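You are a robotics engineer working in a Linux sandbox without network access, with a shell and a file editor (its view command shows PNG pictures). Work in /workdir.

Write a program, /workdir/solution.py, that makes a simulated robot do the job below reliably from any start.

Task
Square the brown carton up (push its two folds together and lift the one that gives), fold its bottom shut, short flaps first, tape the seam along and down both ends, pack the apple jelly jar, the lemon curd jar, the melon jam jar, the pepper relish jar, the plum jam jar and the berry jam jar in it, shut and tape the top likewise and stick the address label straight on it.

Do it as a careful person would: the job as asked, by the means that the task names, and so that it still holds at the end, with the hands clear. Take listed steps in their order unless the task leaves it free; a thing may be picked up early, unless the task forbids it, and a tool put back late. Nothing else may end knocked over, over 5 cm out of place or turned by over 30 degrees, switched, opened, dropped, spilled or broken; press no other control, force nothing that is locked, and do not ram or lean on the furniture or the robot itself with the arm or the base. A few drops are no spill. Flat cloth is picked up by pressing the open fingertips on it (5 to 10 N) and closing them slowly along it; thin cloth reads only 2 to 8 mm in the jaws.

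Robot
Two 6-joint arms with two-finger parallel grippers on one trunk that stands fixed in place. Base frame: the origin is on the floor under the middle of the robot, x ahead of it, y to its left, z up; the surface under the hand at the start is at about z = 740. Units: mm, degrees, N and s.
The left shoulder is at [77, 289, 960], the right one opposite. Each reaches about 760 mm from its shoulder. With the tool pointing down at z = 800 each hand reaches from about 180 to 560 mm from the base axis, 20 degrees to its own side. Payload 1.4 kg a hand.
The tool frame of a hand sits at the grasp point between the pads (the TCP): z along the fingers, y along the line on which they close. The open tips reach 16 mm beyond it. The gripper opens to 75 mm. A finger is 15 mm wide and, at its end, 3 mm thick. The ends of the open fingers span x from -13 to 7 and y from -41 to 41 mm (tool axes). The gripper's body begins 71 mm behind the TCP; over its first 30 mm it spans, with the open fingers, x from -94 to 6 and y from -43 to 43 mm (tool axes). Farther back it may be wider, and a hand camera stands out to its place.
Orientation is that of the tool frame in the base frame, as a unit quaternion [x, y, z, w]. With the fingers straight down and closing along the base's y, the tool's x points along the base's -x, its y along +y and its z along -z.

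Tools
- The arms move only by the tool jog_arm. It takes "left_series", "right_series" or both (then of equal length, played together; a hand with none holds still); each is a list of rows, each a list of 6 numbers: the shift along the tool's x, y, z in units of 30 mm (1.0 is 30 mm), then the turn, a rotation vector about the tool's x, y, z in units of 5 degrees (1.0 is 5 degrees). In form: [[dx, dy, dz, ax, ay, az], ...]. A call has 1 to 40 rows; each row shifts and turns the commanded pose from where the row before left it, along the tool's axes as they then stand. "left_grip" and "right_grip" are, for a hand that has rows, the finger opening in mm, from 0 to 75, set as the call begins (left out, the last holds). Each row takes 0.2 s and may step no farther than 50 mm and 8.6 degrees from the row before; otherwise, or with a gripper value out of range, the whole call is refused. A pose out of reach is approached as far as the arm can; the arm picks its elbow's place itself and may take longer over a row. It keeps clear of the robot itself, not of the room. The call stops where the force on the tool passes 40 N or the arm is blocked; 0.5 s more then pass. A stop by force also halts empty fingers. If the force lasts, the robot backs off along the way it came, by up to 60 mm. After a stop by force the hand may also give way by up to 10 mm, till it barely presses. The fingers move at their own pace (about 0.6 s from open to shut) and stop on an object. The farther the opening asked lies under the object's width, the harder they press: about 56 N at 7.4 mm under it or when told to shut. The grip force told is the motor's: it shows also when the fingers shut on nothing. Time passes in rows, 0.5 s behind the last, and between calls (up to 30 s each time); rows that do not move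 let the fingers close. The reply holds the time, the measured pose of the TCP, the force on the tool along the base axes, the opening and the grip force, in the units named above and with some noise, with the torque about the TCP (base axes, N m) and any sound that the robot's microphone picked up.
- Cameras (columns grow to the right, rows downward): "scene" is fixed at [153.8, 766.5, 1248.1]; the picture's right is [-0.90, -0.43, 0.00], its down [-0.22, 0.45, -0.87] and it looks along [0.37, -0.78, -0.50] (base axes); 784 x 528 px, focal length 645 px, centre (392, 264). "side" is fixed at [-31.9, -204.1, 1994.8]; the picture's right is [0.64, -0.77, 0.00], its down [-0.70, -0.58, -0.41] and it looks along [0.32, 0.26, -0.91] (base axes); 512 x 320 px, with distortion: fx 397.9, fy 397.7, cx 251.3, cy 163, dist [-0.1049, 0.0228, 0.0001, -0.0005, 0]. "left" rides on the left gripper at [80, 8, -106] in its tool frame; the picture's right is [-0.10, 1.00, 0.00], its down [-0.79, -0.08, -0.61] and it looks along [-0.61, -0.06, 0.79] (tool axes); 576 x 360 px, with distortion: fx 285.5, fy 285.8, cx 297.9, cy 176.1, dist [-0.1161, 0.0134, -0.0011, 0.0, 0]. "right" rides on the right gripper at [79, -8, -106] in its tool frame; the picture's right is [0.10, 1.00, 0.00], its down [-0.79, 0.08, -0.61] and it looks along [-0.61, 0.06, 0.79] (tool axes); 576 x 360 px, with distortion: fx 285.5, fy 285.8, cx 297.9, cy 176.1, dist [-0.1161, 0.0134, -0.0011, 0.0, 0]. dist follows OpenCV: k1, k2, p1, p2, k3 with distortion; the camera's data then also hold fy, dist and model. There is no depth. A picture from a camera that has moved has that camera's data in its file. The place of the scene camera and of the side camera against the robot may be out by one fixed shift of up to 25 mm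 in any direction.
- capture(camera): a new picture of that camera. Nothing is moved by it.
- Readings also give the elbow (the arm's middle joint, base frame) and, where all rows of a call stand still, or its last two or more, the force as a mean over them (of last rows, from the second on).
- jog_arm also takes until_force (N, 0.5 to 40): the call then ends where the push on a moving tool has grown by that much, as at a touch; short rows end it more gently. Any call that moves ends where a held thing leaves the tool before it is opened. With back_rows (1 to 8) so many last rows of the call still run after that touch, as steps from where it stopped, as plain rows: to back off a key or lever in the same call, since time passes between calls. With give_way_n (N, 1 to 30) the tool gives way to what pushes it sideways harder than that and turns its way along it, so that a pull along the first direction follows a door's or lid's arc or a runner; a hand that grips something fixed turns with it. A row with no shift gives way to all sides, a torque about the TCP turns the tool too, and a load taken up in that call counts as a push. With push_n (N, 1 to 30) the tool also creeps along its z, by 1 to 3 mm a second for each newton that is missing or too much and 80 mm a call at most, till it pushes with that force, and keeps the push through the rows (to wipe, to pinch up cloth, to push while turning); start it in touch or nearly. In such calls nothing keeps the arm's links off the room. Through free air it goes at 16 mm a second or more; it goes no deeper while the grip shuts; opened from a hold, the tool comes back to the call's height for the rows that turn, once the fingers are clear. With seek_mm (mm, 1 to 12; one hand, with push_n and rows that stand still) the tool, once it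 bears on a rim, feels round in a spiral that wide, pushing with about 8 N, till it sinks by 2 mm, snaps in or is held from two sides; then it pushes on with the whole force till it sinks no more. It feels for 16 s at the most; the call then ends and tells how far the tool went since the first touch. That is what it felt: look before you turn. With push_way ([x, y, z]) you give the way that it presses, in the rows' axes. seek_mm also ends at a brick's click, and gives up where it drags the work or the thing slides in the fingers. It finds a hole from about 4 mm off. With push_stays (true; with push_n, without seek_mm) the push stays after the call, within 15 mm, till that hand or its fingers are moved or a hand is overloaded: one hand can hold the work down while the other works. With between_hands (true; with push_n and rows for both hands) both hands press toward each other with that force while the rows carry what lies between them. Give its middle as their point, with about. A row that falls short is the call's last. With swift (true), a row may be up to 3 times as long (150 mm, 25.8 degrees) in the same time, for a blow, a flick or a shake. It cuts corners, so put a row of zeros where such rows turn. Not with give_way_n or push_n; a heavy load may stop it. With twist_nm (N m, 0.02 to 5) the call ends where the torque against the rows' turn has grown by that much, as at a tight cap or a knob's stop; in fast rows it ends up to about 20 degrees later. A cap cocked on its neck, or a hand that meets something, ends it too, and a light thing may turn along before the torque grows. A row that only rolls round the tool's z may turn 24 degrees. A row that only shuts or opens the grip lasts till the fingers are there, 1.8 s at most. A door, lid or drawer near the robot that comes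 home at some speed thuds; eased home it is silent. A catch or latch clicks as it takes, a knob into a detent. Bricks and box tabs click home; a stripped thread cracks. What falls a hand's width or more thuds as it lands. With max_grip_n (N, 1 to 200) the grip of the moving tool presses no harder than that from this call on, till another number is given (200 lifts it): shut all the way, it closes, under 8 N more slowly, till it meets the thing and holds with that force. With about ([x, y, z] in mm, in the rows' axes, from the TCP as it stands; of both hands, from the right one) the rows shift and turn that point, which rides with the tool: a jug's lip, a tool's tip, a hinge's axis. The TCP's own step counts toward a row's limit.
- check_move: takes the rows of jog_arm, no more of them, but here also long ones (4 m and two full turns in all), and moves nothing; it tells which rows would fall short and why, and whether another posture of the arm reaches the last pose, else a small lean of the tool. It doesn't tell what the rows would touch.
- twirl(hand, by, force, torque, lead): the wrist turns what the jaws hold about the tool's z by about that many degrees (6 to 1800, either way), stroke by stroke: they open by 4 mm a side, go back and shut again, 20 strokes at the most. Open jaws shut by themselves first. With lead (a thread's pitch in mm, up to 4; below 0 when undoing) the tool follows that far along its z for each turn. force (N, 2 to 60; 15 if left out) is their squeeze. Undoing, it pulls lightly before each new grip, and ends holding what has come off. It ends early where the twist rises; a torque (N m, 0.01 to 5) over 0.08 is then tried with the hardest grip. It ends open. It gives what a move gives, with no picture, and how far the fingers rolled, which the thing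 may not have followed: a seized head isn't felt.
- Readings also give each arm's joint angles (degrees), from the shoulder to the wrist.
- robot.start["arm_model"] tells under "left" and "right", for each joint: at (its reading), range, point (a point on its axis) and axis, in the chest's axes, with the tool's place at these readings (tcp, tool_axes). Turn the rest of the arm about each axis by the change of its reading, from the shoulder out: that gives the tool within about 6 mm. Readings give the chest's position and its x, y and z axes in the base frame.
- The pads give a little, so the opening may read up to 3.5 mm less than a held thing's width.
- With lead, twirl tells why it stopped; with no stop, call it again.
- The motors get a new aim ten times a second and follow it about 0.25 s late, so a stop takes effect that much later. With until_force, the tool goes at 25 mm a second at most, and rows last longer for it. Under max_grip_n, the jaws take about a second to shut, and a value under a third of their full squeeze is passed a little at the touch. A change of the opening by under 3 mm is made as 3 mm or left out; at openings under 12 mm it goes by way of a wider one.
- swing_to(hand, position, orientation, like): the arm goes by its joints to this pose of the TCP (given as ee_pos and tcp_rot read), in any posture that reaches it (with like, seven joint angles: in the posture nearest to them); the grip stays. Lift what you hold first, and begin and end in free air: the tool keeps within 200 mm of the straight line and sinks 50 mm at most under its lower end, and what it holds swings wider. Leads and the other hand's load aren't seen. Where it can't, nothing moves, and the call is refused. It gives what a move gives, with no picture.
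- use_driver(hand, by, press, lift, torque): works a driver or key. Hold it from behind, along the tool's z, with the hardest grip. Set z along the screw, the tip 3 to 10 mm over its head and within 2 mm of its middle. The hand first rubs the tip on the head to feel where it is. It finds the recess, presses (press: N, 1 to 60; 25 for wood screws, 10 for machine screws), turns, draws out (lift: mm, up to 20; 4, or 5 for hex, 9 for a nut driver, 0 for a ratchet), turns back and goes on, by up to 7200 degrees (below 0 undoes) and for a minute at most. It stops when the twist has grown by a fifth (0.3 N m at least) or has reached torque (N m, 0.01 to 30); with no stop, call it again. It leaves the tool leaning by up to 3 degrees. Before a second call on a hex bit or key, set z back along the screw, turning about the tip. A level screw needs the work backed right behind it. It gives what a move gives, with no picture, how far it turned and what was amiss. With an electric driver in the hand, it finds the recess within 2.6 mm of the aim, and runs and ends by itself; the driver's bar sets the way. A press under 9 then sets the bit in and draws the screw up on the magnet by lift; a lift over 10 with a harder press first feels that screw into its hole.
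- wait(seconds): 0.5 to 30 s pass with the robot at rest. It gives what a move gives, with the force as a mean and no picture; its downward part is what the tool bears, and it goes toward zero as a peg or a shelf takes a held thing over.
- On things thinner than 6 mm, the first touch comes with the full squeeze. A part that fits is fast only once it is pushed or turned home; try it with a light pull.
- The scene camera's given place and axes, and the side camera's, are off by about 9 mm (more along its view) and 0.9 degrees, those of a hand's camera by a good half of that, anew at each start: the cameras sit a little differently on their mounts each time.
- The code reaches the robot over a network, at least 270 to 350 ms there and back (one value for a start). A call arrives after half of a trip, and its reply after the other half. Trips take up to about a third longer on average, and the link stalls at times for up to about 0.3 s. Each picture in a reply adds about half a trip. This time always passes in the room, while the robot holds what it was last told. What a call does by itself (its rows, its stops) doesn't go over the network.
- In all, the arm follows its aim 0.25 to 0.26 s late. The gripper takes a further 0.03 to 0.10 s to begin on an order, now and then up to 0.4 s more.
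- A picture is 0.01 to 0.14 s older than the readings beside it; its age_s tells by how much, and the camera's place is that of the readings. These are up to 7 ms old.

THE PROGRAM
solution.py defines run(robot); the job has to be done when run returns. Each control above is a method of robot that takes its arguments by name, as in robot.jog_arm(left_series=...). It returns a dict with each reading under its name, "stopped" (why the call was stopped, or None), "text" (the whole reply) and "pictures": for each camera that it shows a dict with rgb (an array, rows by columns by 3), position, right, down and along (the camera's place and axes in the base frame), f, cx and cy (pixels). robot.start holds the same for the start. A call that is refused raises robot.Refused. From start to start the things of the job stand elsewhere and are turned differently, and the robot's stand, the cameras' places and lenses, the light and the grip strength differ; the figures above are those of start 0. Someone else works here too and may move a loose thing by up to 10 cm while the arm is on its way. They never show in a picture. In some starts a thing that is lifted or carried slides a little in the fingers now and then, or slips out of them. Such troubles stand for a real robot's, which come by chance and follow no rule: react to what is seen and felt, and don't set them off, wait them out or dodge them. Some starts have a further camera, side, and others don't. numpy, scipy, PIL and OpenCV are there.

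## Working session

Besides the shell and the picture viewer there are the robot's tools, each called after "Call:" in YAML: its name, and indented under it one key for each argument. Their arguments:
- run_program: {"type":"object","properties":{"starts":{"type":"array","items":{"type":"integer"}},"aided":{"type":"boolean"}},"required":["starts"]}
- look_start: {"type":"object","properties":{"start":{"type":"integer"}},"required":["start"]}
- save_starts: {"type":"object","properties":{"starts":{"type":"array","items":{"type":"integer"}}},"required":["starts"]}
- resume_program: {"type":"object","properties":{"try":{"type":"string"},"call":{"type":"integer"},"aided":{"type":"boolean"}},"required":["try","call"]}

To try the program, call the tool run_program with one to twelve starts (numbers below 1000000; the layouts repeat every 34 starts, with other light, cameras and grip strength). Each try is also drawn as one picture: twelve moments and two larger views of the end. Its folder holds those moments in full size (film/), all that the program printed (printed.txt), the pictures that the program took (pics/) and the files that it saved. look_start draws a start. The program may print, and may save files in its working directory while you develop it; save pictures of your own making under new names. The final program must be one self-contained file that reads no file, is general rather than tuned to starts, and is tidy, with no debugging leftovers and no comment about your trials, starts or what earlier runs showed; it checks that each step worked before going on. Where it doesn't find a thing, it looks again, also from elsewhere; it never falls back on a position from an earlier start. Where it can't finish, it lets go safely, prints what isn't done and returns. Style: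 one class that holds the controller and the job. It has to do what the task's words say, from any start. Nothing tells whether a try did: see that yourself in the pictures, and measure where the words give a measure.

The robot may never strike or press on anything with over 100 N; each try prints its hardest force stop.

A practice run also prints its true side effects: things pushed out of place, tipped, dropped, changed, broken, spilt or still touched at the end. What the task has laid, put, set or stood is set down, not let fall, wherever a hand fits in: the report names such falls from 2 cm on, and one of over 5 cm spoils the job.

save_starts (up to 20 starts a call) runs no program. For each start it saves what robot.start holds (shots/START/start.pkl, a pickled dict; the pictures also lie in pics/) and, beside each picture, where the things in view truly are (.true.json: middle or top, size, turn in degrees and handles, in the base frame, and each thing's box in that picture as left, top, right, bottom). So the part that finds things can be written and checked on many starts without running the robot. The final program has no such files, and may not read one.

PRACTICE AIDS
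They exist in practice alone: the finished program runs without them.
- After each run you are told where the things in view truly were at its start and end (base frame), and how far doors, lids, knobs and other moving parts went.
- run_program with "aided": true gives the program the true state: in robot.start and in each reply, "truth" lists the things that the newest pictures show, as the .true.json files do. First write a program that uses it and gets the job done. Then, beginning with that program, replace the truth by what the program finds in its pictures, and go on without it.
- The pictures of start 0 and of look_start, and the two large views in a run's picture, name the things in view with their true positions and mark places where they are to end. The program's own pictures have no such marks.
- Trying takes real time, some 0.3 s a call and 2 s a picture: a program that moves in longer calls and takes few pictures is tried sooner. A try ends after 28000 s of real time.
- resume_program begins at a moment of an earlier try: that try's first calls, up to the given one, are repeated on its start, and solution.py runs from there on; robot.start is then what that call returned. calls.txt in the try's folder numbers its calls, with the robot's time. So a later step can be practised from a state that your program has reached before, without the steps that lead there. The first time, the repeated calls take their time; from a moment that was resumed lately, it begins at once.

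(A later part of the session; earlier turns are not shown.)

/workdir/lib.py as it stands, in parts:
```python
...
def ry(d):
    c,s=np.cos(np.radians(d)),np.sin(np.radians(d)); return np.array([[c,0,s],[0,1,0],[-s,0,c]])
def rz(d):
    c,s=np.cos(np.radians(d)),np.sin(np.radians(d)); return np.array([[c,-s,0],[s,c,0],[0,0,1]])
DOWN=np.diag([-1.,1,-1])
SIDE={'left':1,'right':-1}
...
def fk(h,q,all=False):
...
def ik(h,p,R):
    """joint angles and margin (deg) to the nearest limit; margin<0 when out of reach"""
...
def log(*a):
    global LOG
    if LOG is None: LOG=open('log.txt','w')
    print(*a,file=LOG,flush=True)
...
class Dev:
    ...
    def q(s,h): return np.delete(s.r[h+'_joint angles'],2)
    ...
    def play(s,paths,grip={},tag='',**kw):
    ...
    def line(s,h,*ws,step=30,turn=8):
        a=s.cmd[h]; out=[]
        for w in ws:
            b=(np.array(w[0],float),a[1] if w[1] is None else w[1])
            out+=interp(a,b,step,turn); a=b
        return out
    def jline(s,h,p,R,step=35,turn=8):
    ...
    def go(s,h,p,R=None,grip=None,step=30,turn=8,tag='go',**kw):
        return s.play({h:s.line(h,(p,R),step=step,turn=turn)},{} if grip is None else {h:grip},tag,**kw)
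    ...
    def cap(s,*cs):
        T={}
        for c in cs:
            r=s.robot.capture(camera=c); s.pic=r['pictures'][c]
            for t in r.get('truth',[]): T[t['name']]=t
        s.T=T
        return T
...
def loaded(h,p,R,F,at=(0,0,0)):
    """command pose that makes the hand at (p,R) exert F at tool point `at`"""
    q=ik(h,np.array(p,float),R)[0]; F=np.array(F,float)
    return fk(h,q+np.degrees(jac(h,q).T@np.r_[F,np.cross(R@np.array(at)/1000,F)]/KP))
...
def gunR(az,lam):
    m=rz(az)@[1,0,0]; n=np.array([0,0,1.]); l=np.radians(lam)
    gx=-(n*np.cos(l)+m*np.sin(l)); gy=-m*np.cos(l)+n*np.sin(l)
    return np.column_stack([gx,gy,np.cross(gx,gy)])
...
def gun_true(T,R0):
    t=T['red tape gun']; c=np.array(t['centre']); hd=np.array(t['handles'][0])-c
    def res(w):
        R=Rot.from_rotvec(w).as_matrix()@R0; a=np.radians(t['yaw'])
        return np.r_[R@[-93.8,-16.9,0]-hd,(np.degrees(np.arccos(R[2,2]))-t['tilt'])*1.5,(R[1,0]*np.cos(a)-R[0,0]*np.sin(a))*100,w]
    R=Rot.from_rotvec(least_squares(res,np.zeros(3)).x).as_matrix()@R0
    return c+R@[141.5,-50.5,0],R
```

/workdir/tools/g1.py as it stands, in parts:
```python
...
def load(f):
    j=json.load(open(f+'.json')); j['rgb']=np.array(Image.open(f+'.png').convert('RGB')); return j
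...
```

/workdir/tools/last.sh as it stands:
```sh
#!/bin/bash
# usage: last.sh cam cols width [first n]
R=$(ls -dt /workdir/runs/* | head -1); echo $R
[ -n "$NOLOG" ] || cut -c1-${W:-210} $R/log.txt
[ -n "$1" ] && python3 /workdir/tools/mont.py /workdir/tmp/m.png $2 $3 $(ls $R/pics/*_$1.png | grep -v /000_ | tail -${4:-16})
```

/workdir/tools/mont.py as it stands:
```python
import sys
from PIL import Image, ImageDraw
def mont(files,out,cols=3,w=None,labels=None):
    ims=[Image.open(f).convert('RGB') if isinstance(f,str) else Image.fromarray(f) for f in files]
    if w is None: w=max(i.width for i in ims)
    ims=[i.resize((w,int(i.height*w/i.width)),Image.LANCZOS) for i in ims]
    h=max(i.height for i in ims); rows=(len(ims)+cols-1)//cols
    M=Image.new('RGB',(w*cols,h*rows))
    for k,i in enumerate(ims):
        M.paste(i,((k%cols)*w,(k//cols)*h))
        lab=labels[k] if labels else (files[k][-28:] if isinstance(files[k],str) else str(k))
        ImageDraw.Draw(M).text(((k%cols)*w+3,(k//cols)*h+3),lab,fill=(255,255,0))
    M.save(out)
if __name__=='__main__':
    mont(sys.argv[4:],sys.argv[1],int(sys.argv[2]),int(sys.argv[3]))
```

View /workdir/tmp/m.png

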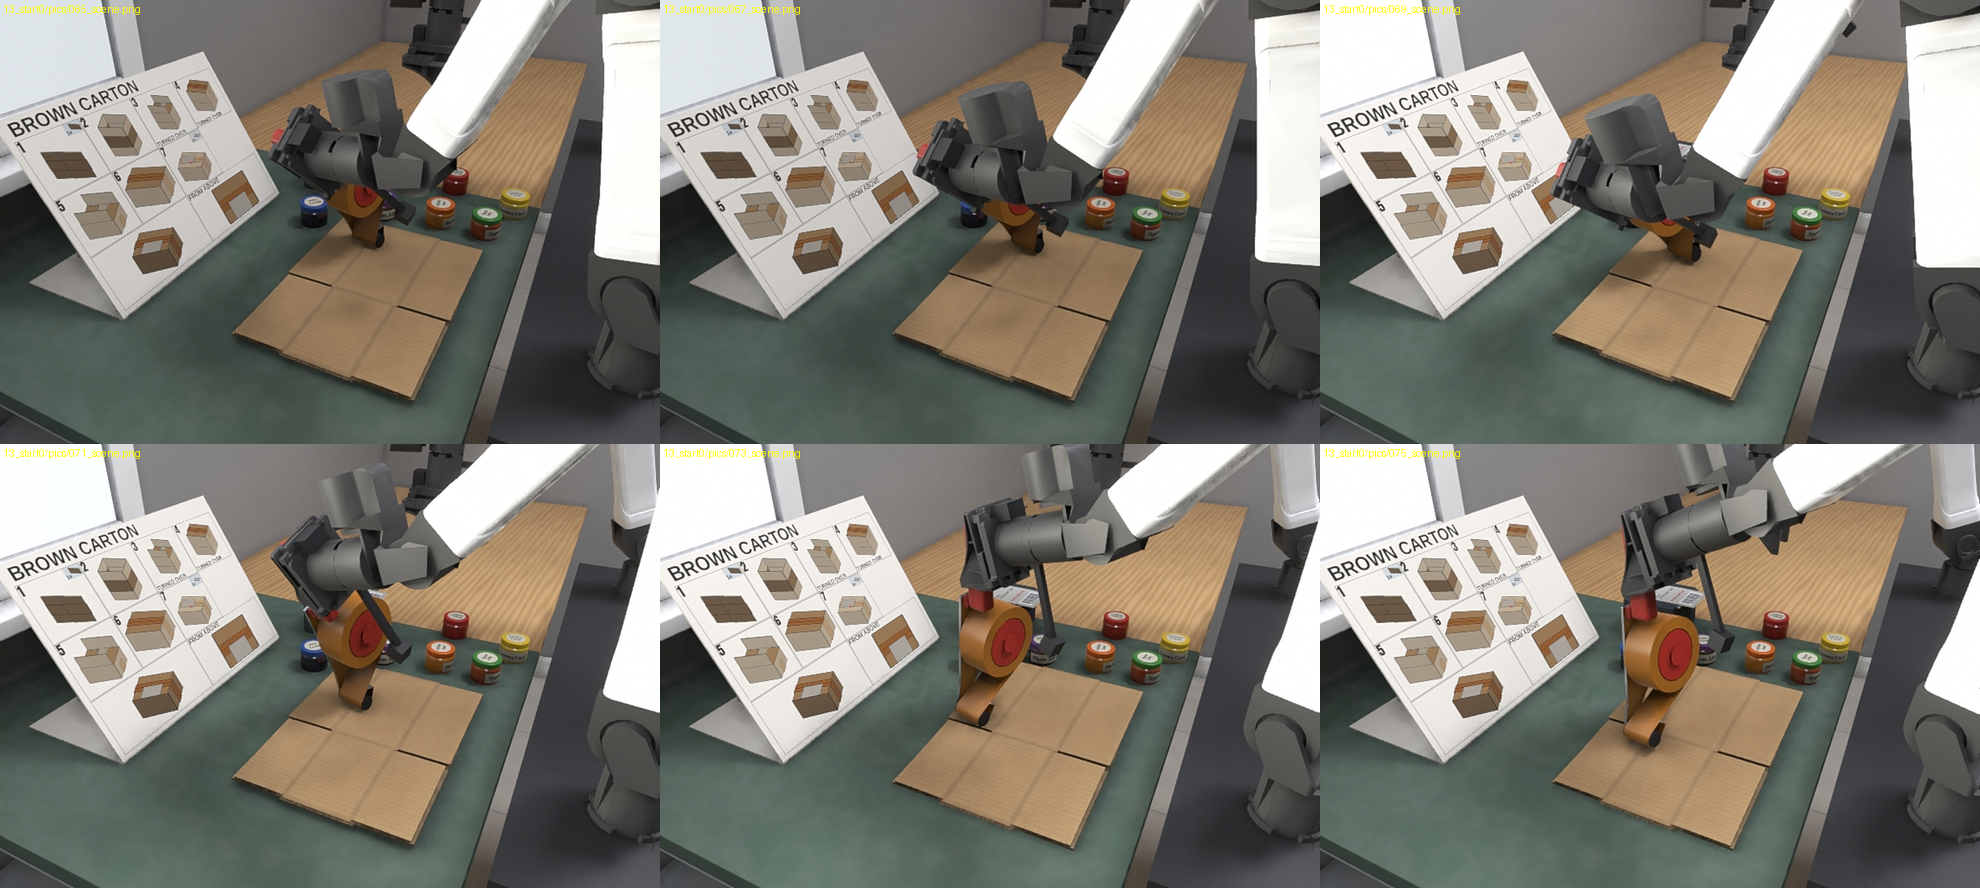

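```bash
cd /workdir; cat > solution.py <<'E'
import sys; sys.path.insert(0,'/workdir')
from lib import *
def run(robot):
    d=Dev(robot); L='left'
    S=dict(T=ry(-15)@DOWN@rz(180)); S['N']=S['T'].T@-np.array([-70-141.5,33.5,-8])
    def pose(nose,az,lam):
        R=gunR(az,lam)@S['T']; return np.array(nose,float)-R@S['N'],R
    def look(tag,set=False):
        d.cap('scene'); p,R=d.pose(L); n,G=gun_true(d.T,R@S['T'].T)
        log(tag,'true nose',n,'read',d.tip(L,S['N']),'gz',G[:,2]*57,'lam',round(np.degrees(np.arctan2(G[2,1],-G[2,0]))),'F',d.F(L))
        if set: S['T']=G.T@R; S['N']=R.T@(n-p)
    m=rz(75)@[1,0,0]; o=np.array([420,120,763.])
    d.reach(L,*pose(o+[0,0,40],75,-20),n=1); look('a',True)
    for s,F,lam,z in ((0,3,-20,0),(0,5,-38,0),(40,5,-38,0),(80,5,-38,0),(80,0,-20,80),(20,0,10,80),(20,5,10,0),(-40,5,10,0),(-40,0,10,80),(-40,0,75,80),(-40,5,75,0),(40,5,75,0),(40,0,75,90)):
        d.go(L,*loaded(L,*pose(o+m*s+[0,0,z],75,lam),[0,0,-F],S['N']),step=12,turn=5); look((s,F,lam))
E
```

```text
(no output)
```

Call:
resume_program:
  try: "012_start0"
  call: 44
  aided: true

```text
start 0: the program ran to its end; ended at 110 s after 29 calls; force stops 0; side effects: parcel gun is still touched; picture: runs/014_start0/film.png
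truly, at the start (base frame, mm): brown carton middle [380.0, 230.0, 742.0], turned -90.0 degrees; apple jelly jar middle [265.0, -85.0, 761.0], turned -99.0 degrees; brown carton inside top [335.0, 230.0, 818.0], turned -90.0 degrees; lemon curd jar middle [234.0, -181.0, 761.0], turned -174.0 degrees; melon jam jar middle [347.0, -85.0, 761.0], turned -81.0 degrees; pepper relish jar middle [356.0, -225.0, 761.0], turned -9.0 degrees; plum jam jar middle [450.0, -66.0, 761.0], turned -143.0 degrees; berry jam jar middle [552.0, 11.0, 761.0], turned 52.0 degrees; address label middle [550.0, -160.0, 815.0], turned -90.0 degrees; brown carton back bottom flap middle [291.0, 80.0, 751.0], turned to 0.0 degrees (shut 90.0, open 0.0); brown carton back wall middle [380.0, 80.0, 751.0], turned to 178.0 degrees (shut 90.0, open 0.0); brown carton right bottom flap middle [295.0, 50.0, 744.0], turned to -0.0 degrees (shut 90.0, open 0.0); brown carton right wall middle [380.0, 50.0, 744.0], turned to 2.0 degrees (shut 90.0, open 0.0); brown carton front bottom flap middle [291.0, 230.0, 742.0], turned to 0.0 degrees (shut 90.0, open 0.0); brown carton back top flap middle [469.0, 80.0, 751.0], turned to 0.0 degrees (shut 90.0, open 0.0); brown carton left bottom flap middle [295.0, 260.0, 748.0], turned to 0.0 degrees (shut 90.0, open 0.0)
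truly, at the end (base frame, mm): brown carton middle [380.0, 230.0, 742.0], turned -90.0 degrees; apple jelly jar middle [265.0, -85.0, 761.0], turned -99.0 degrees; brown carton inside top [335.0, 230.0, 818.0], turned -90.0 degrees; lemon curd jar middle [234.0, -181.0, 761.0], turned -174.0 degrees; melon jam jar middle [347.0, -85.0, 761.0], turned -81.0 degrees; pepper relish jar middle [356.0, -225.0, 761.0], turned -9.0 degrees; plum jam jar middle [450.0, -66.0, 761.0], turned -143.0 degrees; berry jam jar middle [552.0, 11.0, 761.0], turned 52.0 degrees; address label middle [550.0, -160.0, 815.0], turned -90.0 degrees; red tape gun middle [476.0, 288.0, 931.0], turned -103.0 degrees; brown carton left top flap middle [465.0, 260.0, 748.0], turned to 0.3 degrees (shut 90.0, open 0.0); brown carton front top flap middle [469.0, 230.0, 742.0], turned to 0.1 degrees (shut 90.0, open 0.0); brown carton left wall middle [380.0, 260.0, 748.0], turned to 2.0 degrees (shut 90.0, open 0.0); label feeder middle [576.0, -160.0, 777.0], turned -90.0 degrees; brown carton left bottom flap middle [295.0, 260.0, 748.0], turned to 0.0 degrees (shut 90.0, open 0.0); brown carton right wall middle [380.0, 50.0, 744.0], turned to 2.0 degrees (shut 90.0, open 0.0)
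truly, parts that move: brown carton back bottom flap turns from 90 (shut) to 0 (open) degrees: 0 at the start, 0 to 0 on the way, 0 at the end; brown carton back wall turns from 90 (shut) to 0 (open) degrees: 178 at the start, 178 to 178 on the way, 178 at the end; brown carton right bottom flap turns from 90 (shut) to 0 (open) degrees: -0 at the start, -0 to -0 on the way, -0 at the end; brown carton right wall turns from 90 (shut) to 0 (open) degrees: 2 at the start, 2 to 2 on the way, 2 at the end; brown carton front bottom flap turns from 90 (shut) to 0 (open) degrees: 0 at the start, 0 to 0 on the way, 0 at the end; brown carton back top flap turns from 90 (shut) to 0 (open) degrees: 0 at the start, 0 to 0.4 on the way, 0.4 at the end; brown carton left bottom flap turns from 90 (shut) to 0 (open) degrees: 0 at the start, 0 to 0 on the way, 0 at the end; brown carton left top flap turns from 90 (shut) to 0 (open) degrees: 0 at the start, 0 to 0.4 on the way, 0.3 at the end
```

```bash
cd /workdir; W=190 tools/last.sh scene 4 490 12| grep -v "^reach\|^go" | tail -24
```

```text
/workdir/runs/014_start0
resumed from /workdir/runs/012_start0/cmds.pkl 63.2
   err [1.4 2.3 1.8] [ 0.1 -0.1  0.9]
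a true nose [431.9 134.7 809.1] read [420.  122.8 805. ] gz [-54.9  15.1  -2. ] lam -23 F [-1.6  4.  -4.3]
(0, 3, -20) true nose [413.  133.  765.2] read [411.6 132.  762.3] gz [-55.1  14.6   2. ] lam -22 F [-1.1 -0.2  3.8]
(0, 5, -38) true nose [418.1 133.7 764.1] read [414.3 134.5 761.6] gz [-54.9  15.2   2. ] lam -40 F [-1.5  3.1  4.9]
(40, 5, -38) true nose [425.7 158.6 762.6] read [424.  161.4 761.3] gz [-55.  15.   1.] lam -39 F [ 0.9 -3.9  3.8]
(80, 5, -38) true nose [434.4 197.  763.4] read [433.5 200.8 761.5] gz [-55.2  14.    1. ] lam -39 F [ 0.8 -3.8  4.3]
(80, 0, -20) true nose [413.3 210.4 809.7] read [417.8 214.8 814.1] gz [-53.9  17.2   7. ] lam -22 F [-0.5 -0.8 -6.4]
(20, 0, 10) true nose [387.8 158.7 804.1] read [395.6 168.3 803.7] gz [-54.5  14.7   8. ] lam 8 F [ 0.7 -1.2 -6.3]
(20, 5, 10) true nose [416.  145.4 764.1] read [417.3 149.5 761.3] gz [-55.3  13.8   2.1] lam 10 F [-0.5  0.2  6.9]
(-40, 5, 10) true nose [411.6 101.7 763.7] read [410.1 101.8 760.4] gz [-55.   15.1   0.1] lam 8 F [-1.6  3.4  5.4]
(-40, 0, 10) true nose [376.  117.3 801.1] read [381.1 113.7 800.7] gz [-54.6  14.2   7.9] lam 6 F [ 1.1  1.  -7.3]
(-40, 0, 75) true nose [411.3  85.5 828.7] read [405.8  85.1 813.8] gz [-55.4  12.5   5. ] lam 77 F [-1.6 -1.4 -1.2]
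   !! None ['left hand out of reach, approached as far as the arm can: row 7 (row 7: joint 4 at its end (1 is at the shoulder); short by 13.0 mm and 1.0 degrees)']
(-40, 5, 75) true nose [409.1  86.4 766.1] read [400.6  86.1 755.1] gz [-55.4  12.7   4.9] lam 76 F [-1.6 -1.4  1. ]
(40, 5, 75) true nose [453.5 164.1 766.5] read [445.4 165.6 751.8] gz [-55.4  13.1  -1.9] lam 75 F [-1.4 -1.4  3.1]
(40, 0, 75) true nose [448.9 167.5 845.5] read [442.4 167.9 834.5] gz [-55.4  13.2  -1. ] lam 75 F [ 2.7 -1.  -6.6]
```

View /workdir/tmp/m.png

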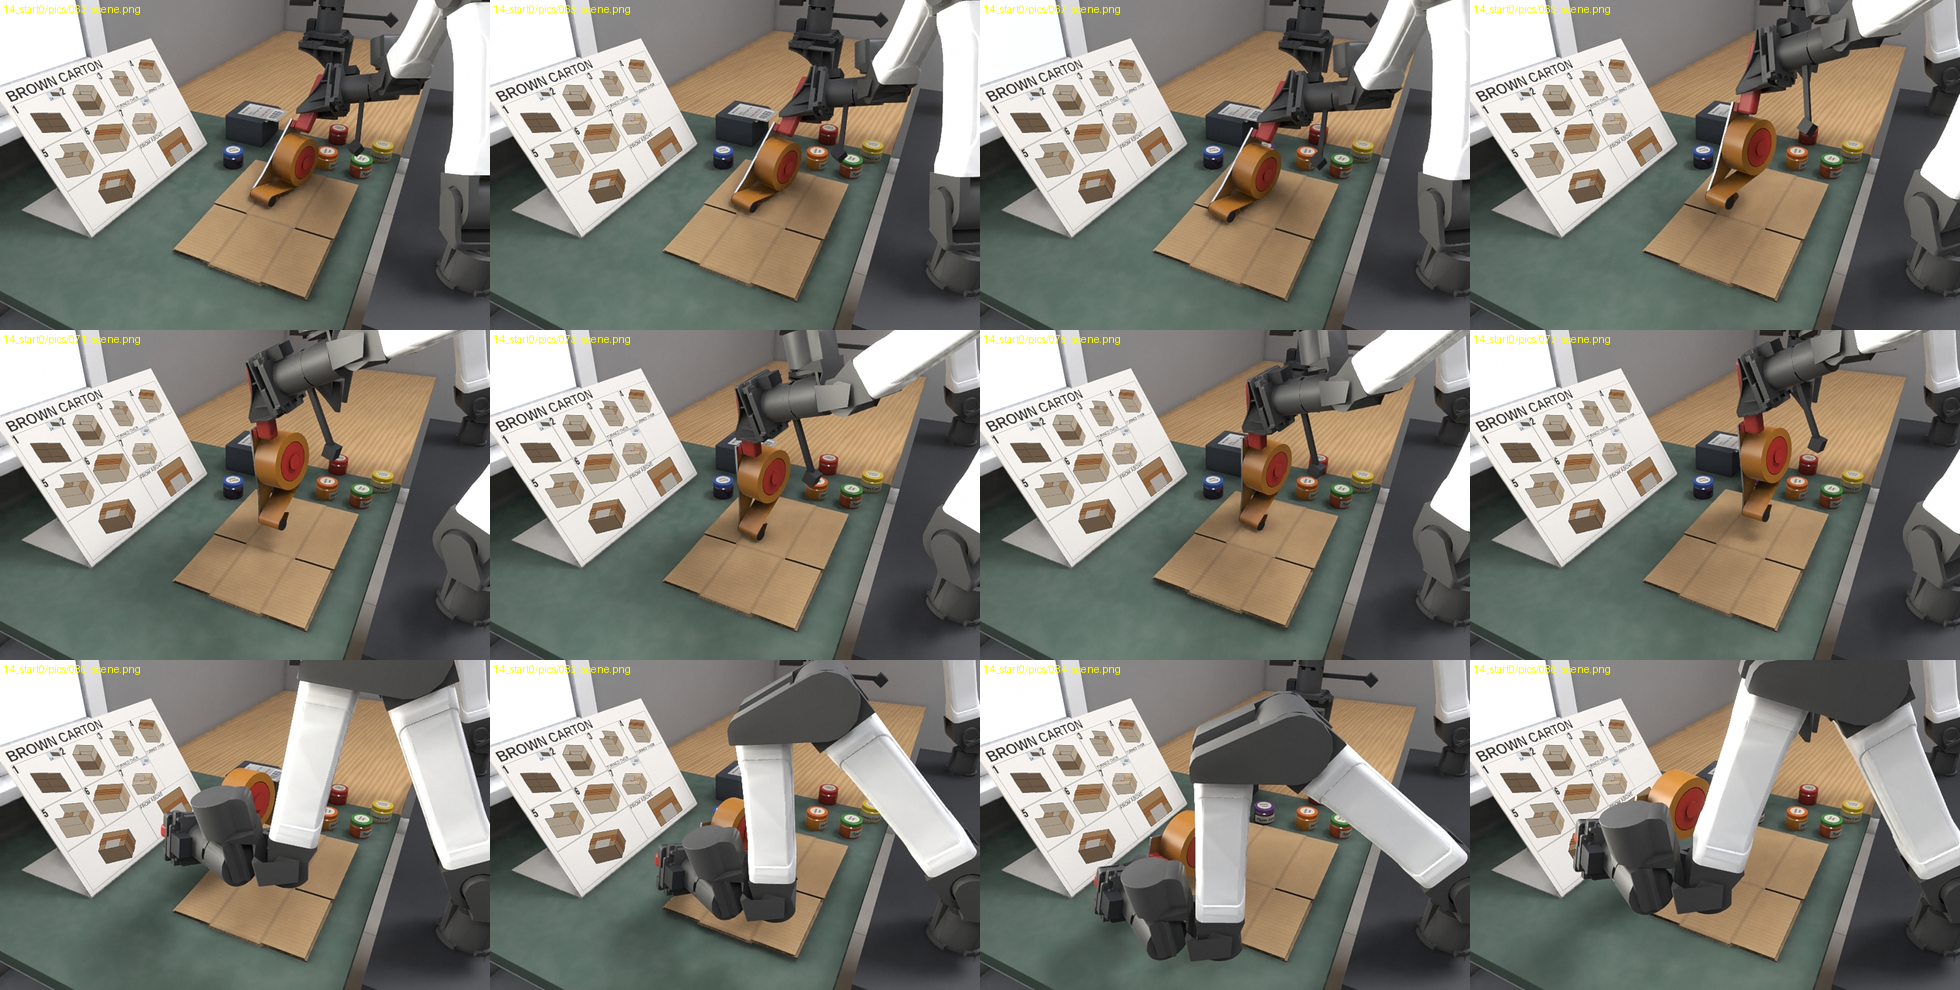

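```bash
cd /workdir
cat > tools/t1.py <<'E'
import json,glob,numpy as np,pickle
TR={}
for s in range(34):
    T={}
    for f in glob.glob(f'shots/{s}/pics/*.true.json'):
        j=json.load(open(f)); L=j if isinstance(j,list) else j.get('things',j)
        for t in L: T[t['name']]=t
    TR[s]=T
    o=[]
    for k,t in T.items():
        if 'jar' in k or 'address' in k:
            c=np.array(t['centre'][:2]); dl=np.linalg.norm(c-[60,300]); dr=np.linalg.norm(c-[60,-300])
            if min(dl,dr)>600 or 'address' in k: o.append(f"{k[:3]}{c.astype(int).tolist()} L{dl:.0f} R{dr:.0f}"+(f" y{t['yaw']:.0f}" if 'address' in k else ''))
    r=T['brown carton']; a=np.radians(r['yaw']); c=np.array(r['centre'][:2])+75*np.array([np.cos(a),np.sin(a)])
    print(s,c.round(),r['yaw'],sum('jar' in k for k in T),*o)
pickle.dump(TR,open('tmp/truth.pkl','wb'))
E
python3 tools/t1.py
```

```text
0 [380. 155.] -90.0 6 add[550, -160] L672 R510 y-90
1 [336. 167.] -76.0 6 add[557, -164] L680 R515 y-83
2 [499. 218.] -61.0 6 plu[585, 1] L604 R605 add[600, -117] L682 R570 y-86
3 [494. 229.] -7.0 6 plu[640, 19] L644 R662 add[664, -91] L720 R639 y-86
4 [559. 230.] 23.0 6 plu[645, 47] L637 R680 add[606, -119] L688 R575 y-89
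5 [522. 192.] -99.0 6 plu[736, 111] L702 R791 add[662, -61] L702 R648 y-93
6 [441.  96.] 179.0 6 ber[712, -138] L785 R672 add[662, -253] L817 R604 y-93
7 [436. 143.] -95.0 6 add[582, -158] L694 R541 y-79
8 [540. 201.] -81.0 6 plu[669, -25] L690 R668 add[755, -114] L809 R719 y-94
9 [477. 206.] -88.0 6 app[761, 94] L731 R804 add[733, -96] L781 R703 y-88Traceback (most recent call last):
  File "/workdir/tools/t1.py", line 14, in <module>
    r=T['brown carton']; a=np.radians(r['yaw']); c=np.array(r['centre'][:2])+75*np.array([np.cos(a),np.sin(a)])
      ~^^^^^^^^^^^^^^^^
KeyError: 'brown carton'
```

```bash
cd /workdir; python3 - <<'E'
s=open('tools/t1.py').read()
s=s.replace("r=T['brown carton'];","r=T.get('brown carton') or dict(T['brown carton inside'],centre=np.array(T['brown carton inside']['top'][:2])+45*np.array([-np.sin(np.radians(T['brown carton inside']['yaw'])),np.cos(np.radians(T['brown carton inside']['yaw']))]));")
open('tools/t1.py','w').write(s)
E
python3 tools/t1.py | tail -24
```

```text
10 [410. 109.] -120.0 6 add[600, -181] L723 R553 y-77
11 [367.  73.] -97.0 6 add[591, -245] L761 R534 y-90
12 [415.  87.] 166.0 6 plu[658, -37] L686 R653 add[588, -220] L741 R534 y-90
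13 [461. 178.] -126.0 6 plu[694, 64] L676 R731 add[637, -102] L703 R610 y-64
14 [440. 174.] -66.0 6 plu[671, 26] L670 R693 add[666, -154] L757 R623 y-72
15 [526.  52.] -69.0 6 plu[686, -121] L754 R651 add[674, -254] L827 R616 y-76
16 [475. 167.] -93.0 6 plu[628, 36] L626 R660 add[627, -169] L736 R582 y-89
17 [503. 203.] -80.0 6 plu[683, -2] L692 R691 add[666, -114] L734 R634 y-93
18 [519.  82.] -105.0 6 mel[718, 88] L691 R764 add[717, -204] L828 R664 y-100
19 [543. 214.] 13.0 6 plu[640, 2] L652 R654 add[665, -152] L755 R623 y-90
20 [407.  -8.] -106.0 6 add[601, -248] L770 R543 y-84
21 [350. 202.] -67.0 6 add[542, -65] L605 R536 y-86
22 [430. 155.] -90.0 6 plu[604, 31] L607 R637 add[600, -160] L709 R558 y-90
23 [482. 133.] -81.0 6 add[646, -161] L746 R602 y-89
24 [530. 205.] -90.0 6 mel[711, 84] L686 R756 add[700, -110] L760 R668 y-90
25 [366. 101.] -71.0 6 add[643, -217] L779 R589 y-92
26 [517.  74.] -109.0 6 mel[676, -15] L692 R679 add[661, -192] L777 R611 y-107
27 [453. 179.] 88.0 6 add[646, -159] L744 R603 y-87
28 [439. 131.] -107.0 6 add[593, -167] L709 R549 y-86
29 [515. 155.] -111.0 6 add[639, -79] L692 R620 y-85
30 [486.  70.] -120.0 6 plu[696, -45] L724 R685 add[649, -175] L757 R602 y-91
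31 [472.  65.] -120.0 6 ber[657, 12] L663 R674 add[643, -215] L778 R589 y-88
32 [430.  55.] -90.0 6 add[510, -253] L713 R452 y-70
33 [477.  98.] -97.0 6 mel[629, 50] L621 R668 add[576, -157] L689 R535 y-103
```

```bash
cd /workdir; cat > solution.py <<'E'
import sys; sys.path.insert(0,'/workdir')
from lib import *
def run(robot):
    d=Dev(robot); rng=np.random.default_rng(0); D=[]
    def sample(h):
        while True:
            s=SIDE[h]; R=rz(rng.uniform(-50,50))@ry(-rng.uniform(10,90))@DOWN@rz(rng.uniform(-70,70))
            p=np.array([rng.uniform(300,560),s*rng.uniform(200,420),rng.uniform(940,1080)]); q,m=ik(h,p,R)
            if m>12: return p,R
    for i in range(24):
        for k in range(3):
            if k==0: G={h:sample(h) for h in SIDE}
            else: G={h:fk(h,ik(h,*d.cmd[h])[0]+rng.normal(0,2,6)) for h in SIDE}
            q0={h:d.q(h) for h in SIDE}; c0={h:ik(h,*d.cmd[h])[0] for h in SIDE}
            ok=d.play({h:d.jline(h,*G[h],step=(20,40)[i%2],turn=(4,8)[i%2]) for h in SIDE})
            q1={h:d.q(h) for h in SIDE}
            d.r=robot.wait(seconds=0.5)
            for h in SIDE: D.append(dict(h=h,k=k,i=i,ok=ok,q0=q0[h],c0=c0[h],c=ik(h,*d.cmd[h])[0],q1=q1[h],q=d.q(h),F=np.r_[d.F(h),d.r[h+'_ft_torque']]))
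    pickle.dump(D,open('joint.pkl','wb'))
E
```

```text
(no output)
```

Call:
run_program:
  starts: [0,5,9]
  aided: true

```text
start 0: the program ran to its end; ended at 262 s after 144 calls; force stops 0; side effects: none; picture: runs/015_start0/film.png
truly, at the start (base frame, mm): brown carton middle [380.0, 230.0, 742.0], turned -90.0 degrees; apple jelly jar middle [265.0, -85.0, 761.0], turned -99.0 degrees; brown carton inside top [335.0, 230.0, 818.0], turned -90.0 degrees; lemon curd jar middle [234.0, -181.0, 761.0], turned -174.0 degrees; melon jam jar middle [347.0, -85.0, 761.0], turned -81.0 degrees; pepper relish jar middle [356.0, -225.0, 761.0], turned -9.0 degrees; plum jam jar middle [450.0, -66.0, 761.0], turned -143.0 degrees; berry jam jar middle [552.0, 11.0, 761.0], turned 52.0 degrees; address label middle [550.0, -160.0, 815.0], turned -90.0 degrees; brown carton back bottom flap middle [291.0, 80.0, 751.0], turned to 0.0 degrees (shut 90.0, open 0.0); brown carton back wall middle [380.0, 80.0, 751.0], turned to 178.0 degrees (shut 90.0, open 0.0); brown carton right bottom flap middle [295.0, 50.0, 744.0], turned to -0.0 degrees (shut 90.0, open 0.0); brown carton right wall middle [380.0, 50.0, 744.0], turned to 2.0 degrees (shut 90.0, open 0.0); brown carton front bottom flap middle [291.0, 230.0, 742.0], turned to 0.0 degrees (shut 90.0, open 0.0); brown carton back top flap middle [469.0, 80.0, 751.0], turned to 0.0 degrees (shut 90.0, open 0.0); brown carton left bottom flap middle [295.0, 260.0, 748.0], turned to 0.0 degrees (shut 90.0, open 0.0)
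truly, at the end (base frame, mm): brown carton middle [380.0, 230.0, 742.0], turned -90.0 degrees; apple jelly jar middle [265.0, -85.0, 761.0], turned -99.0 degrees; brown carton inside top [335.0, 230.0, 818.0], turned -90.0 degrees; lemon curd jar middle [234.0, -181.0, 761.0], turned -174.0 degrees; melon jam jar middle [347.0, -85.0, 761.0], turned -81.0 degrees; pepper relish jar middle [356.0, -225.0, 761.0], turned -9.0 degrees; plum jam jar middle [450.0, -66.0, 761.0], turned -143.0 degrees; berry jam jar middle [552.0, 11.0, 761.0], turned 52.0 degrees; address label middle [550.0, -160.0, 815.0], turned -90.0 degrees; red tape gun middle [404.0, 452.0, 769.0], turned 5.0 degrees; brown carton left top flap middle [465.0, 260.0, 748.0], turned to 0.0 degrees (shut 90.0, open 0.0); label feeder middle [576.0, -160.0, 777.0], turned -90.0 degrees; brown carton front top flap middle [469.0, 230.0, 742.0], turned to 0.0 degrees (shut 90.0, open 0.0); brown carton left wall middle [380.0, 260.0, 748.0], turned to 2.0 degrees (shut 90.0, open 0.0); brown carton left bottom flap middle [295.0, 260.0, 748.0], turned to 0.0 degrees (shut 90.0, open 0.0); carton leaflet middle [759.0, 160.0, 873.0], turned -90.0 degrees
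truly, parts that move: brown carton back bottom flap turns from 90 (shut) to 0 (open) degrees: 0 at the start, 0 to 0 on the way, 0 at the end; brown carton back wall turns from 90 (shut) to 0 (open) degrees: 178 at the start, 178 to 178 on the way, 178 at the end; brown carton right bottom flap turns from 90 (shut) to 0 (open) degrees: -0 at the start, -0 to -0 on the way, -0 at the end; brown carton right wall turns from 90 (shut) to 0 (open) degrees: 2 at the start, 2 to 2 on the way, 2 at the end; brown carton front bottom flap turns from 90 (shut) to 0 (open) degrees: 0 at the start, 0 to 0 on the way, 0 at the end; brown carton back top flap turns from 90 (shut) to 0 (open) degrees: 0 at the start, 0 to 0 on the way, 0 at the end; brown carton left bottom flap turns from 90 (shut) to 0 (open) degrees: 0 at the start, 0 to 0 on the way, 0 at the end; brown carton left wall turns from 90 (shut) to 0 (open) degrees: 2 at the start, 2 to 2 on the way, 2 at the end

start 5: the program ran to its end; ended at 254 s after 144 calls; force stops 0; side effects: none; picture: runs/015_start5/film.png
truly, at the start (base frame, mm): brown carton middle [534.0, 266.0, 742.0], turned -99.0 degrees; apple jelly jar middle [388.0, -75.0, 761.0], turned -36.0 degrees; brown carton inside top [490.0, 273.0, 818.0], turned -99.0 degrees; lemon curd jar middle [426.0, -164.0, 761.0], turned 91.0 degrees; melon jam jar middle [480.0, -14.0, 761.0], turned -79.0 degrees; pepper relish jar middle [534.0, -122.0, 761.0], turned 102.0 degrees; plum jam jar middle [736.0, 111.0, 761.0], turned 127.0 degrees; berry jam jar middle [576.0, -31.0, 761.0], turned 14.0 degrees; address label middle [662.0, -61.0, 815.0], turned -93.0 degrees; brown carton back bottom flap middle [422.0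, 132.0, 751.0], turned to 0.0 degrees (shut 90.0, open 0.0); brown carton front bottom flap middle [447.0, 280.0, 742.0], turned to 0.0 degrees (shut 90.0, open 0.0); brown carton right bottom flap middle [421.0, 102.0, 744.0], turned to -0.0 degrees (shut 90.0, open 0.0); brown carton left bottom flap middle [456.0, 309.0, 748.0], turned to 0.0 degrees (shut 90.0, open 0.0); brown carton back wall middle [510.0, 118.0, 751.0], turned to 178.0 degrees (shut 90.0, open 0.0); brown carton right wall middle [505.0, 88.0, 744.0], turned to 2.0 degrees (shut 90.0, open 0.0); brown carton left wall middle [539.0, 296.0, 748.0], turned to 2.0 degrees (shut 90.0, open 0.0)
truly, at the end (base frame, mm): brown carton middle [534.0, 266.0, 742.0], turned -99.0 degrees; apple jelly jar middle [388.0, -75.0, 761.0], turned -36.0 degrees; brown carton inside top [490.0, 273.0, 818.0], turned -99.0 degrees; lemon curd jar middle [426.0, -164.0, 761.0], turned 91.0 degrees; melon jam jar middle [480.0, -14.0, 761.0], turned -79.0 degrees; pepper relish jar middle [534.0, -122.0, 761.0], turned 102.0 degrees; plum jam jar middle [736.0, 111.0, 761.0], turned 127.0 degrees; berry jam jar middle [576.0, -31.0, 761.0], turned 14.0 degrees; address label middle [662.0, -61.0, 815.0], turned -93.0 degrees; brown carton left bottom flap middle [456.0, 309.0, 748.0], turned to 0.0 degrees (shut 90.0, open 0.0); brown carton left wall middle [539.0, 296.0, 748.0], turned to 2.0 degrees (shut 90.0, open 0.0); brown carton front bottom flap middle [447.0, 280.0, 742.0], turned to 0.0 degrees (shut 90.0, open 0.0); red tape gun middle [642.0, 485.0, 769.0], turned -1.0 degrees; brown carton left top flap middle [623.0, 282.0, 748.0], turned to 0.0 degrees (shut 90.0, open 0.0); brown carton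 front top flap middle [622.0, 251.0, 742.0], turned to 0.0 degrees (shut 90.0, open 0.0); brown carton back bottom flap middle [422.0, 132.0, 751.0], turned to 0.0 degrees (shut 90.0, open 0.0)
truly, parts that move: brown carton back bottom flap turns from 90 (shut) to 0 (open) degrees: 0 at the start, 0 to 0 on the way, 0 at the end; brown carton front bottom flap turns from 90 (shut) to 0 (open) degrees: 0 at the start, 0 to 0 on the way, 0 at the end; brown carton right bottom flap turns from 90 (shut) to 0 (open) degrees: -0 at the start, -0 to -0 on the way, -0 at the end; brown carton left bottom flap turns from 90 (shut) to 0 (open) degrees: 0 at the start, 0 to 0 on the way, 0 at the end; brown carton back wall turns from 90 (shut) to 0 (open) degrees: 178 at the start, 178 to 178 on the way, 178 at the end; brown carton right wall turns from 90 (shut) to 0 (open) degrees: 2 at the start, 2 to 2 on the way, 2 at the end; brown carton left wall turns from 90 (shut) to 0 (open) degrees: 2 at the start, 2 to 2 on the way, 2 at the end; brown carton left top flap turns from 90 (shut) to 0 (open) degrees: 0 at the start, 0 to 0 on the way, 0 at the end

start 9: the program ran to its end; ended at 254 s after 144 calls; force stops 0; side effects: none; picture: runs/015_start9/film.png
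truly, at the start (base frame, mm): brown carton middle [474.0, 281.0, 742.0], turned -88.0 degrees; apple jelly jar middle [761.0, 94.0, 761.0], turned 24.0 degrees; brown carton inside top [430.0, 280.0, 818.0], turned -88.0 degrees; lemon curd jar middle [412.0, -126.0, 761.0], turned -149.0 degrees; melon jam jar middle [499.0, -52.0, 761.0], turned -175.0 degrees; pepper relish jar middle [639.0, -183.0, 761.0], turned -137.0 degrees; plum jam jar middle [592.0, -25.0, 761.0], turned -124.0 degrees; berry jam jar middle [374.0, -40.0, 761.0], turned -108.0 degrees; address label middle [733.0, -96.0, 815.0], turned -88.0 degrees; brown carton back bottom flap middle [390.0, 128.0, 751.0], turned to 0.0 degrees (shut 90.0, open 0.0); brown carton right bottom flap middle [395.0, 98.0, 744.0], turned to -0.0 degrees (shut 90.0, open 0.0); brown carton back wall middle [479.0, 131.0, 751.0], turned to 178.0 degrees (shut 90.0, open 0.0); brown carton front bottom flap middle [385.0, 278.0, 742.0], turned to 0.0 degrees (shut 90.0, open 0.0); brown carton left bottom flap middle [388.0, 308.0, 748.0], turned to 0.0 degrees (shut 90.0, open 0.0); brown carton left wall middle [473.0, 311.0, 748.0], turned to 2.0 degrees (shut 90.0, open 0.0); brown carton back top flap middle [568.0, 134.0, 751.0], turned to 0.0 degrees (shut 90.0, open 0.0)
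truly, at the end (base frame, mm): brown carton middle [474.0, 281.0, 742.0], turned -88.0 degrees; apple jelly jar middle [761.0, 94.0, 761.0], turned 24.0 degrees; brown carton inside top [430.0, 280.0, 818.0], turned -88.0 degrees; lemon curd jar middle [412.0, -126.0, 761.0], turned -149.0 degrees; melon jam jar middle [499.0, -52.0, 761.0], turned -175.0 degrees; pepper relish jar middle [639.0, -183.0, 761.0], turned -137.0 degrees; plum jam jar middle [592.0, -25.0, 761.0], turned -124.0 degrees; berry jam jar middle [374.0, -40.0, 761.0], turned -108.0 degrees; address label middle [733.0, -96.0, 815.0], turned -88.0 degrees; brown carton left wall middle [473.0, 311.0, 748.0], turned to 2.0 degrees (shut 90.0, open 0.0); red tape gun middle [584.0, 478.0, 769.0], turned 4.0 degrees; brown carton left top flap middle [558.0, 314.0, 748.0], turned to 0.0 degrees (shut 90.0, open 0.0); brown carton left bottom flap middle [388.0, 308.0, 748.0], turned to 0.0 degrees (shut 90.0, open 0.0); brown carton front top flap middle [563.0, 284.0, 742.0], turned to 0.0 degrees (shut 90.0, open 0.0); brown carton front bottom flap middle [385.0, 278.0, 742.0], turned to 0.0 degrees (shut 90.0, open 0.0); brown carton back wall middle [479.0, 131.0, 751.0], turned to 178.0 degrees (shut 90.0, open 0.0)
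truly, parts that move: brown carton back bottom flap turns from 90 (shut) to 0 (open) degrees: 0 at the start, 0 to 0 on the way, 0 at the end; brown carton right bottom flap turns from 90 (shut) to 0 (open) degrees: -0 at the start, -0 to -0 on the way, -0 at the end; brown carton back wall turns from 90 (shut) to 0 (open) degrees: 178 at the start, 178 to 178 on the way, 178 at the end; brown carton front bottom flap turns from 90 (shut) to 0 (open) degrees: 0 at the start, 0 to 0 on the way, 0 at the end; brown carton left bottom flap turns from 90 (shut) to 0 (open) degrees: 0 at the start, 0 to 0 on the way, 0 at the end; brown carton left wall turns from 90 (shut) to 0 (open) degrees: 2 at the start, 2 to 2 on the way, 2 at the end; brown carton back top flap turns from 90 (shut) to 0 (open) degrees: 0 at the start, 0 to 0 on the way, 0 at the end; brown carton left top flap turns from 90 (shut) to 0 (open) degrees: 0 at the start, 0 to 0 on the way, 0 at the end
```

```bash
cd /workdir; cat > tools/j1.py <<'E'
import sys; sys.path.insert(0,'/workdir')
from lib import *
from PIL import Image,ImageDraw
np.set_printoptions(precision=2)
def grav(h,q):
    """torque per joint of unit masses (kg) at elbow, wrist pitch joint, hand centre"""
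    s=SIDE[h]; p,R,P,Rs=fk(h,q,True)
    ax=[np.array([0,0,-s*1.]),Rs[0][:,1],Rs[0][:,1],Rs[0][:,1],s*Rs[3][:,2],-s*Rs[4][:,0]]
    pt=[np.array([60,300*s,960.]),P[0],P[1],P[2],P[3],P[3]]
    out=np.zeros(6)
    for c,first,m in (((P[0]+P[1])/2,2,1.4),((P[1]+P[2])/2,3,1.0),((P[2]+P[3])/2,4,.45),(P[3],5,.4),(P[3]+R@[5,0,70],6,.7)):
        for j in range(first): out[j]+=np.cross((c-pt[j])/1000,[0,0,-9.81*m])@ax[j]
    return out
if __name__=='__main__':
  im=Image.new('RGB',(1500,900),'white'); dr=ImageDraw.Draw(im); row=0
  for s in (0,5,9):
    D=pickle.load(open(f'runs/015_start{s}/joint.pkl','rb'))
    for h in SIDE:
        E=[e for e in D if e['h']==h and e['ok']]
        e=np.array([x['c']-x['q'] for x in E]); dq=np.array([x['q']-x['q0'] for x in E]); g=np.array([grav(h,x['q']) for x in E]); k=np.array([x['k'] for x in E])
        cre=np.array([x['q']-x['q1'] for x in E]); o=[]
        for j in range(6):
            ok=abs(dq[:,j])>.15; sg=np.sign(dq[:,j]); A=np.c_[sg,g[:,j],sg*abs(g[:,j]),np.ones(len(E))]
            w=np.linalg.lstsq(A[ok],e[ok,j],rcond=None)[0]; o.append(f"{w} {np.std(A[ok]@w-e[ok,j]):.2f}")
            for a,b,kk in zip(dq[:,j],e[:,j],k):
                x=j*250+125+np.arcsinh(a)*22; y=row*150+75-b*25; dr.ellipse([x-2,y-2,x+2,y+2],fill='red' if kk else 'blue')
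            dr.line([j*250,row*150+75,j*250+245,row*150+75],fill='gray'); dr.line([j*250+125,row*150,j*250+125,row*150+145],fill='gray')
        print(s,h,len(E),'creep',abs(cre).max(0)); print('   ',*o,sep='\n    '); row+=1
  im.save('tmp/m.png')
E
python3 tools/j1.py
```

```text
0 left 72 creep [0.3 0.3 0.8 3.2 1.2 2. ]
   
    [0.39 0.   0.   0.02] 0.17
    [ 0.31  0.02  0.1  -0.12] 0.26
    [ 0.6   0.06  0.08 -0.55] 0.30
    [ 0.59 -0.04  0.43 -0.01] 0.36
    [ 0.51 -0.51  1.61  0.03] 0.17
    [ 0.57 -0.48 -1.13  0.05] 0.17
0 right 72 creep [0.3 0.3 0.5 2.4 1.9 1.8]
   
    [0.23 0.   0.   0.  ] 0.16
    [ 0.21 -0.02  0.11  0.06] 0.22
    [-0.58  0.15  0.25 -0.94] 0.28
    [ 0.45 -0.13  0.4  -0.11] 0.31
    [ 0.54 -0.39  1.09 -0.08] 0.19
    [ 0.58  1.01 -8.45 -0.01] 0.17
5 left 72 creep [0.2 0.4 0.5 3.6 1.6 2. ]
   
    [ 0.27  0.    0.   -0.08] 0.22
    [ 0.35 -0.04  0.09  0.29] 0.30
    [-0.37  0.26  0.23 -1.76] 0.34
    [ 0.5  -0.4   0.4   0.32] 0.31
    [ 0.69 -0.61  0.59 -0.07] 0.23
    [ 0.49 -0.4   6.77 -0.11] 0.20
5 right 72 creep [0.3 0.4 0.7 2.1 1.1 1.8]
   
    [0.25 0.   0.   0.05] 0.22
    [ 0.21  0.01  0.13 -0.29] 0.32
    [-0.46  0.22  0.23 -1.15] 0.41
    [ 0.55 -0.26  0.2  -0.  ] 0.40
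    [ 0.53 -0.82  1.1   0.01] 0.23
    [ 0.68  1.79 -2.03  0.03] 0.25
9 left 72 creep [0.3 0.4 0.4 2.9 1.7 2.1]
   
    [0.31 0.   0.   0.04] 0.22
    [ 0.58  0.03  0.04 -0.18] 0.37
    [-0.66  0.12  0.27 -1.06] 0.38
    [ 0.46 -0.09  0.39  0.16] 0.41
    [ 0.46 -0.56  1.26  0.02] 0.20
    [ 0.4   1.26  7.94 -0.02] 0.21
9 right 72 creep [0.2 0.2 0.4 2.  2.  1.7]
   
    [0.26 0.   0.   0.01] 0.22
    [ 0.37 -0.04  0.09  0.16] 0.28
    [ 0.44 -0.03  0.1   0.16] 0.35
    [ 0.44 -0.07  0.47 -0.11] 0.37
    [ 0.47 -0.88  0.99  0.03] 0.19
    [ 0.51 -0.35 -3.65  0.05] 0.20
```

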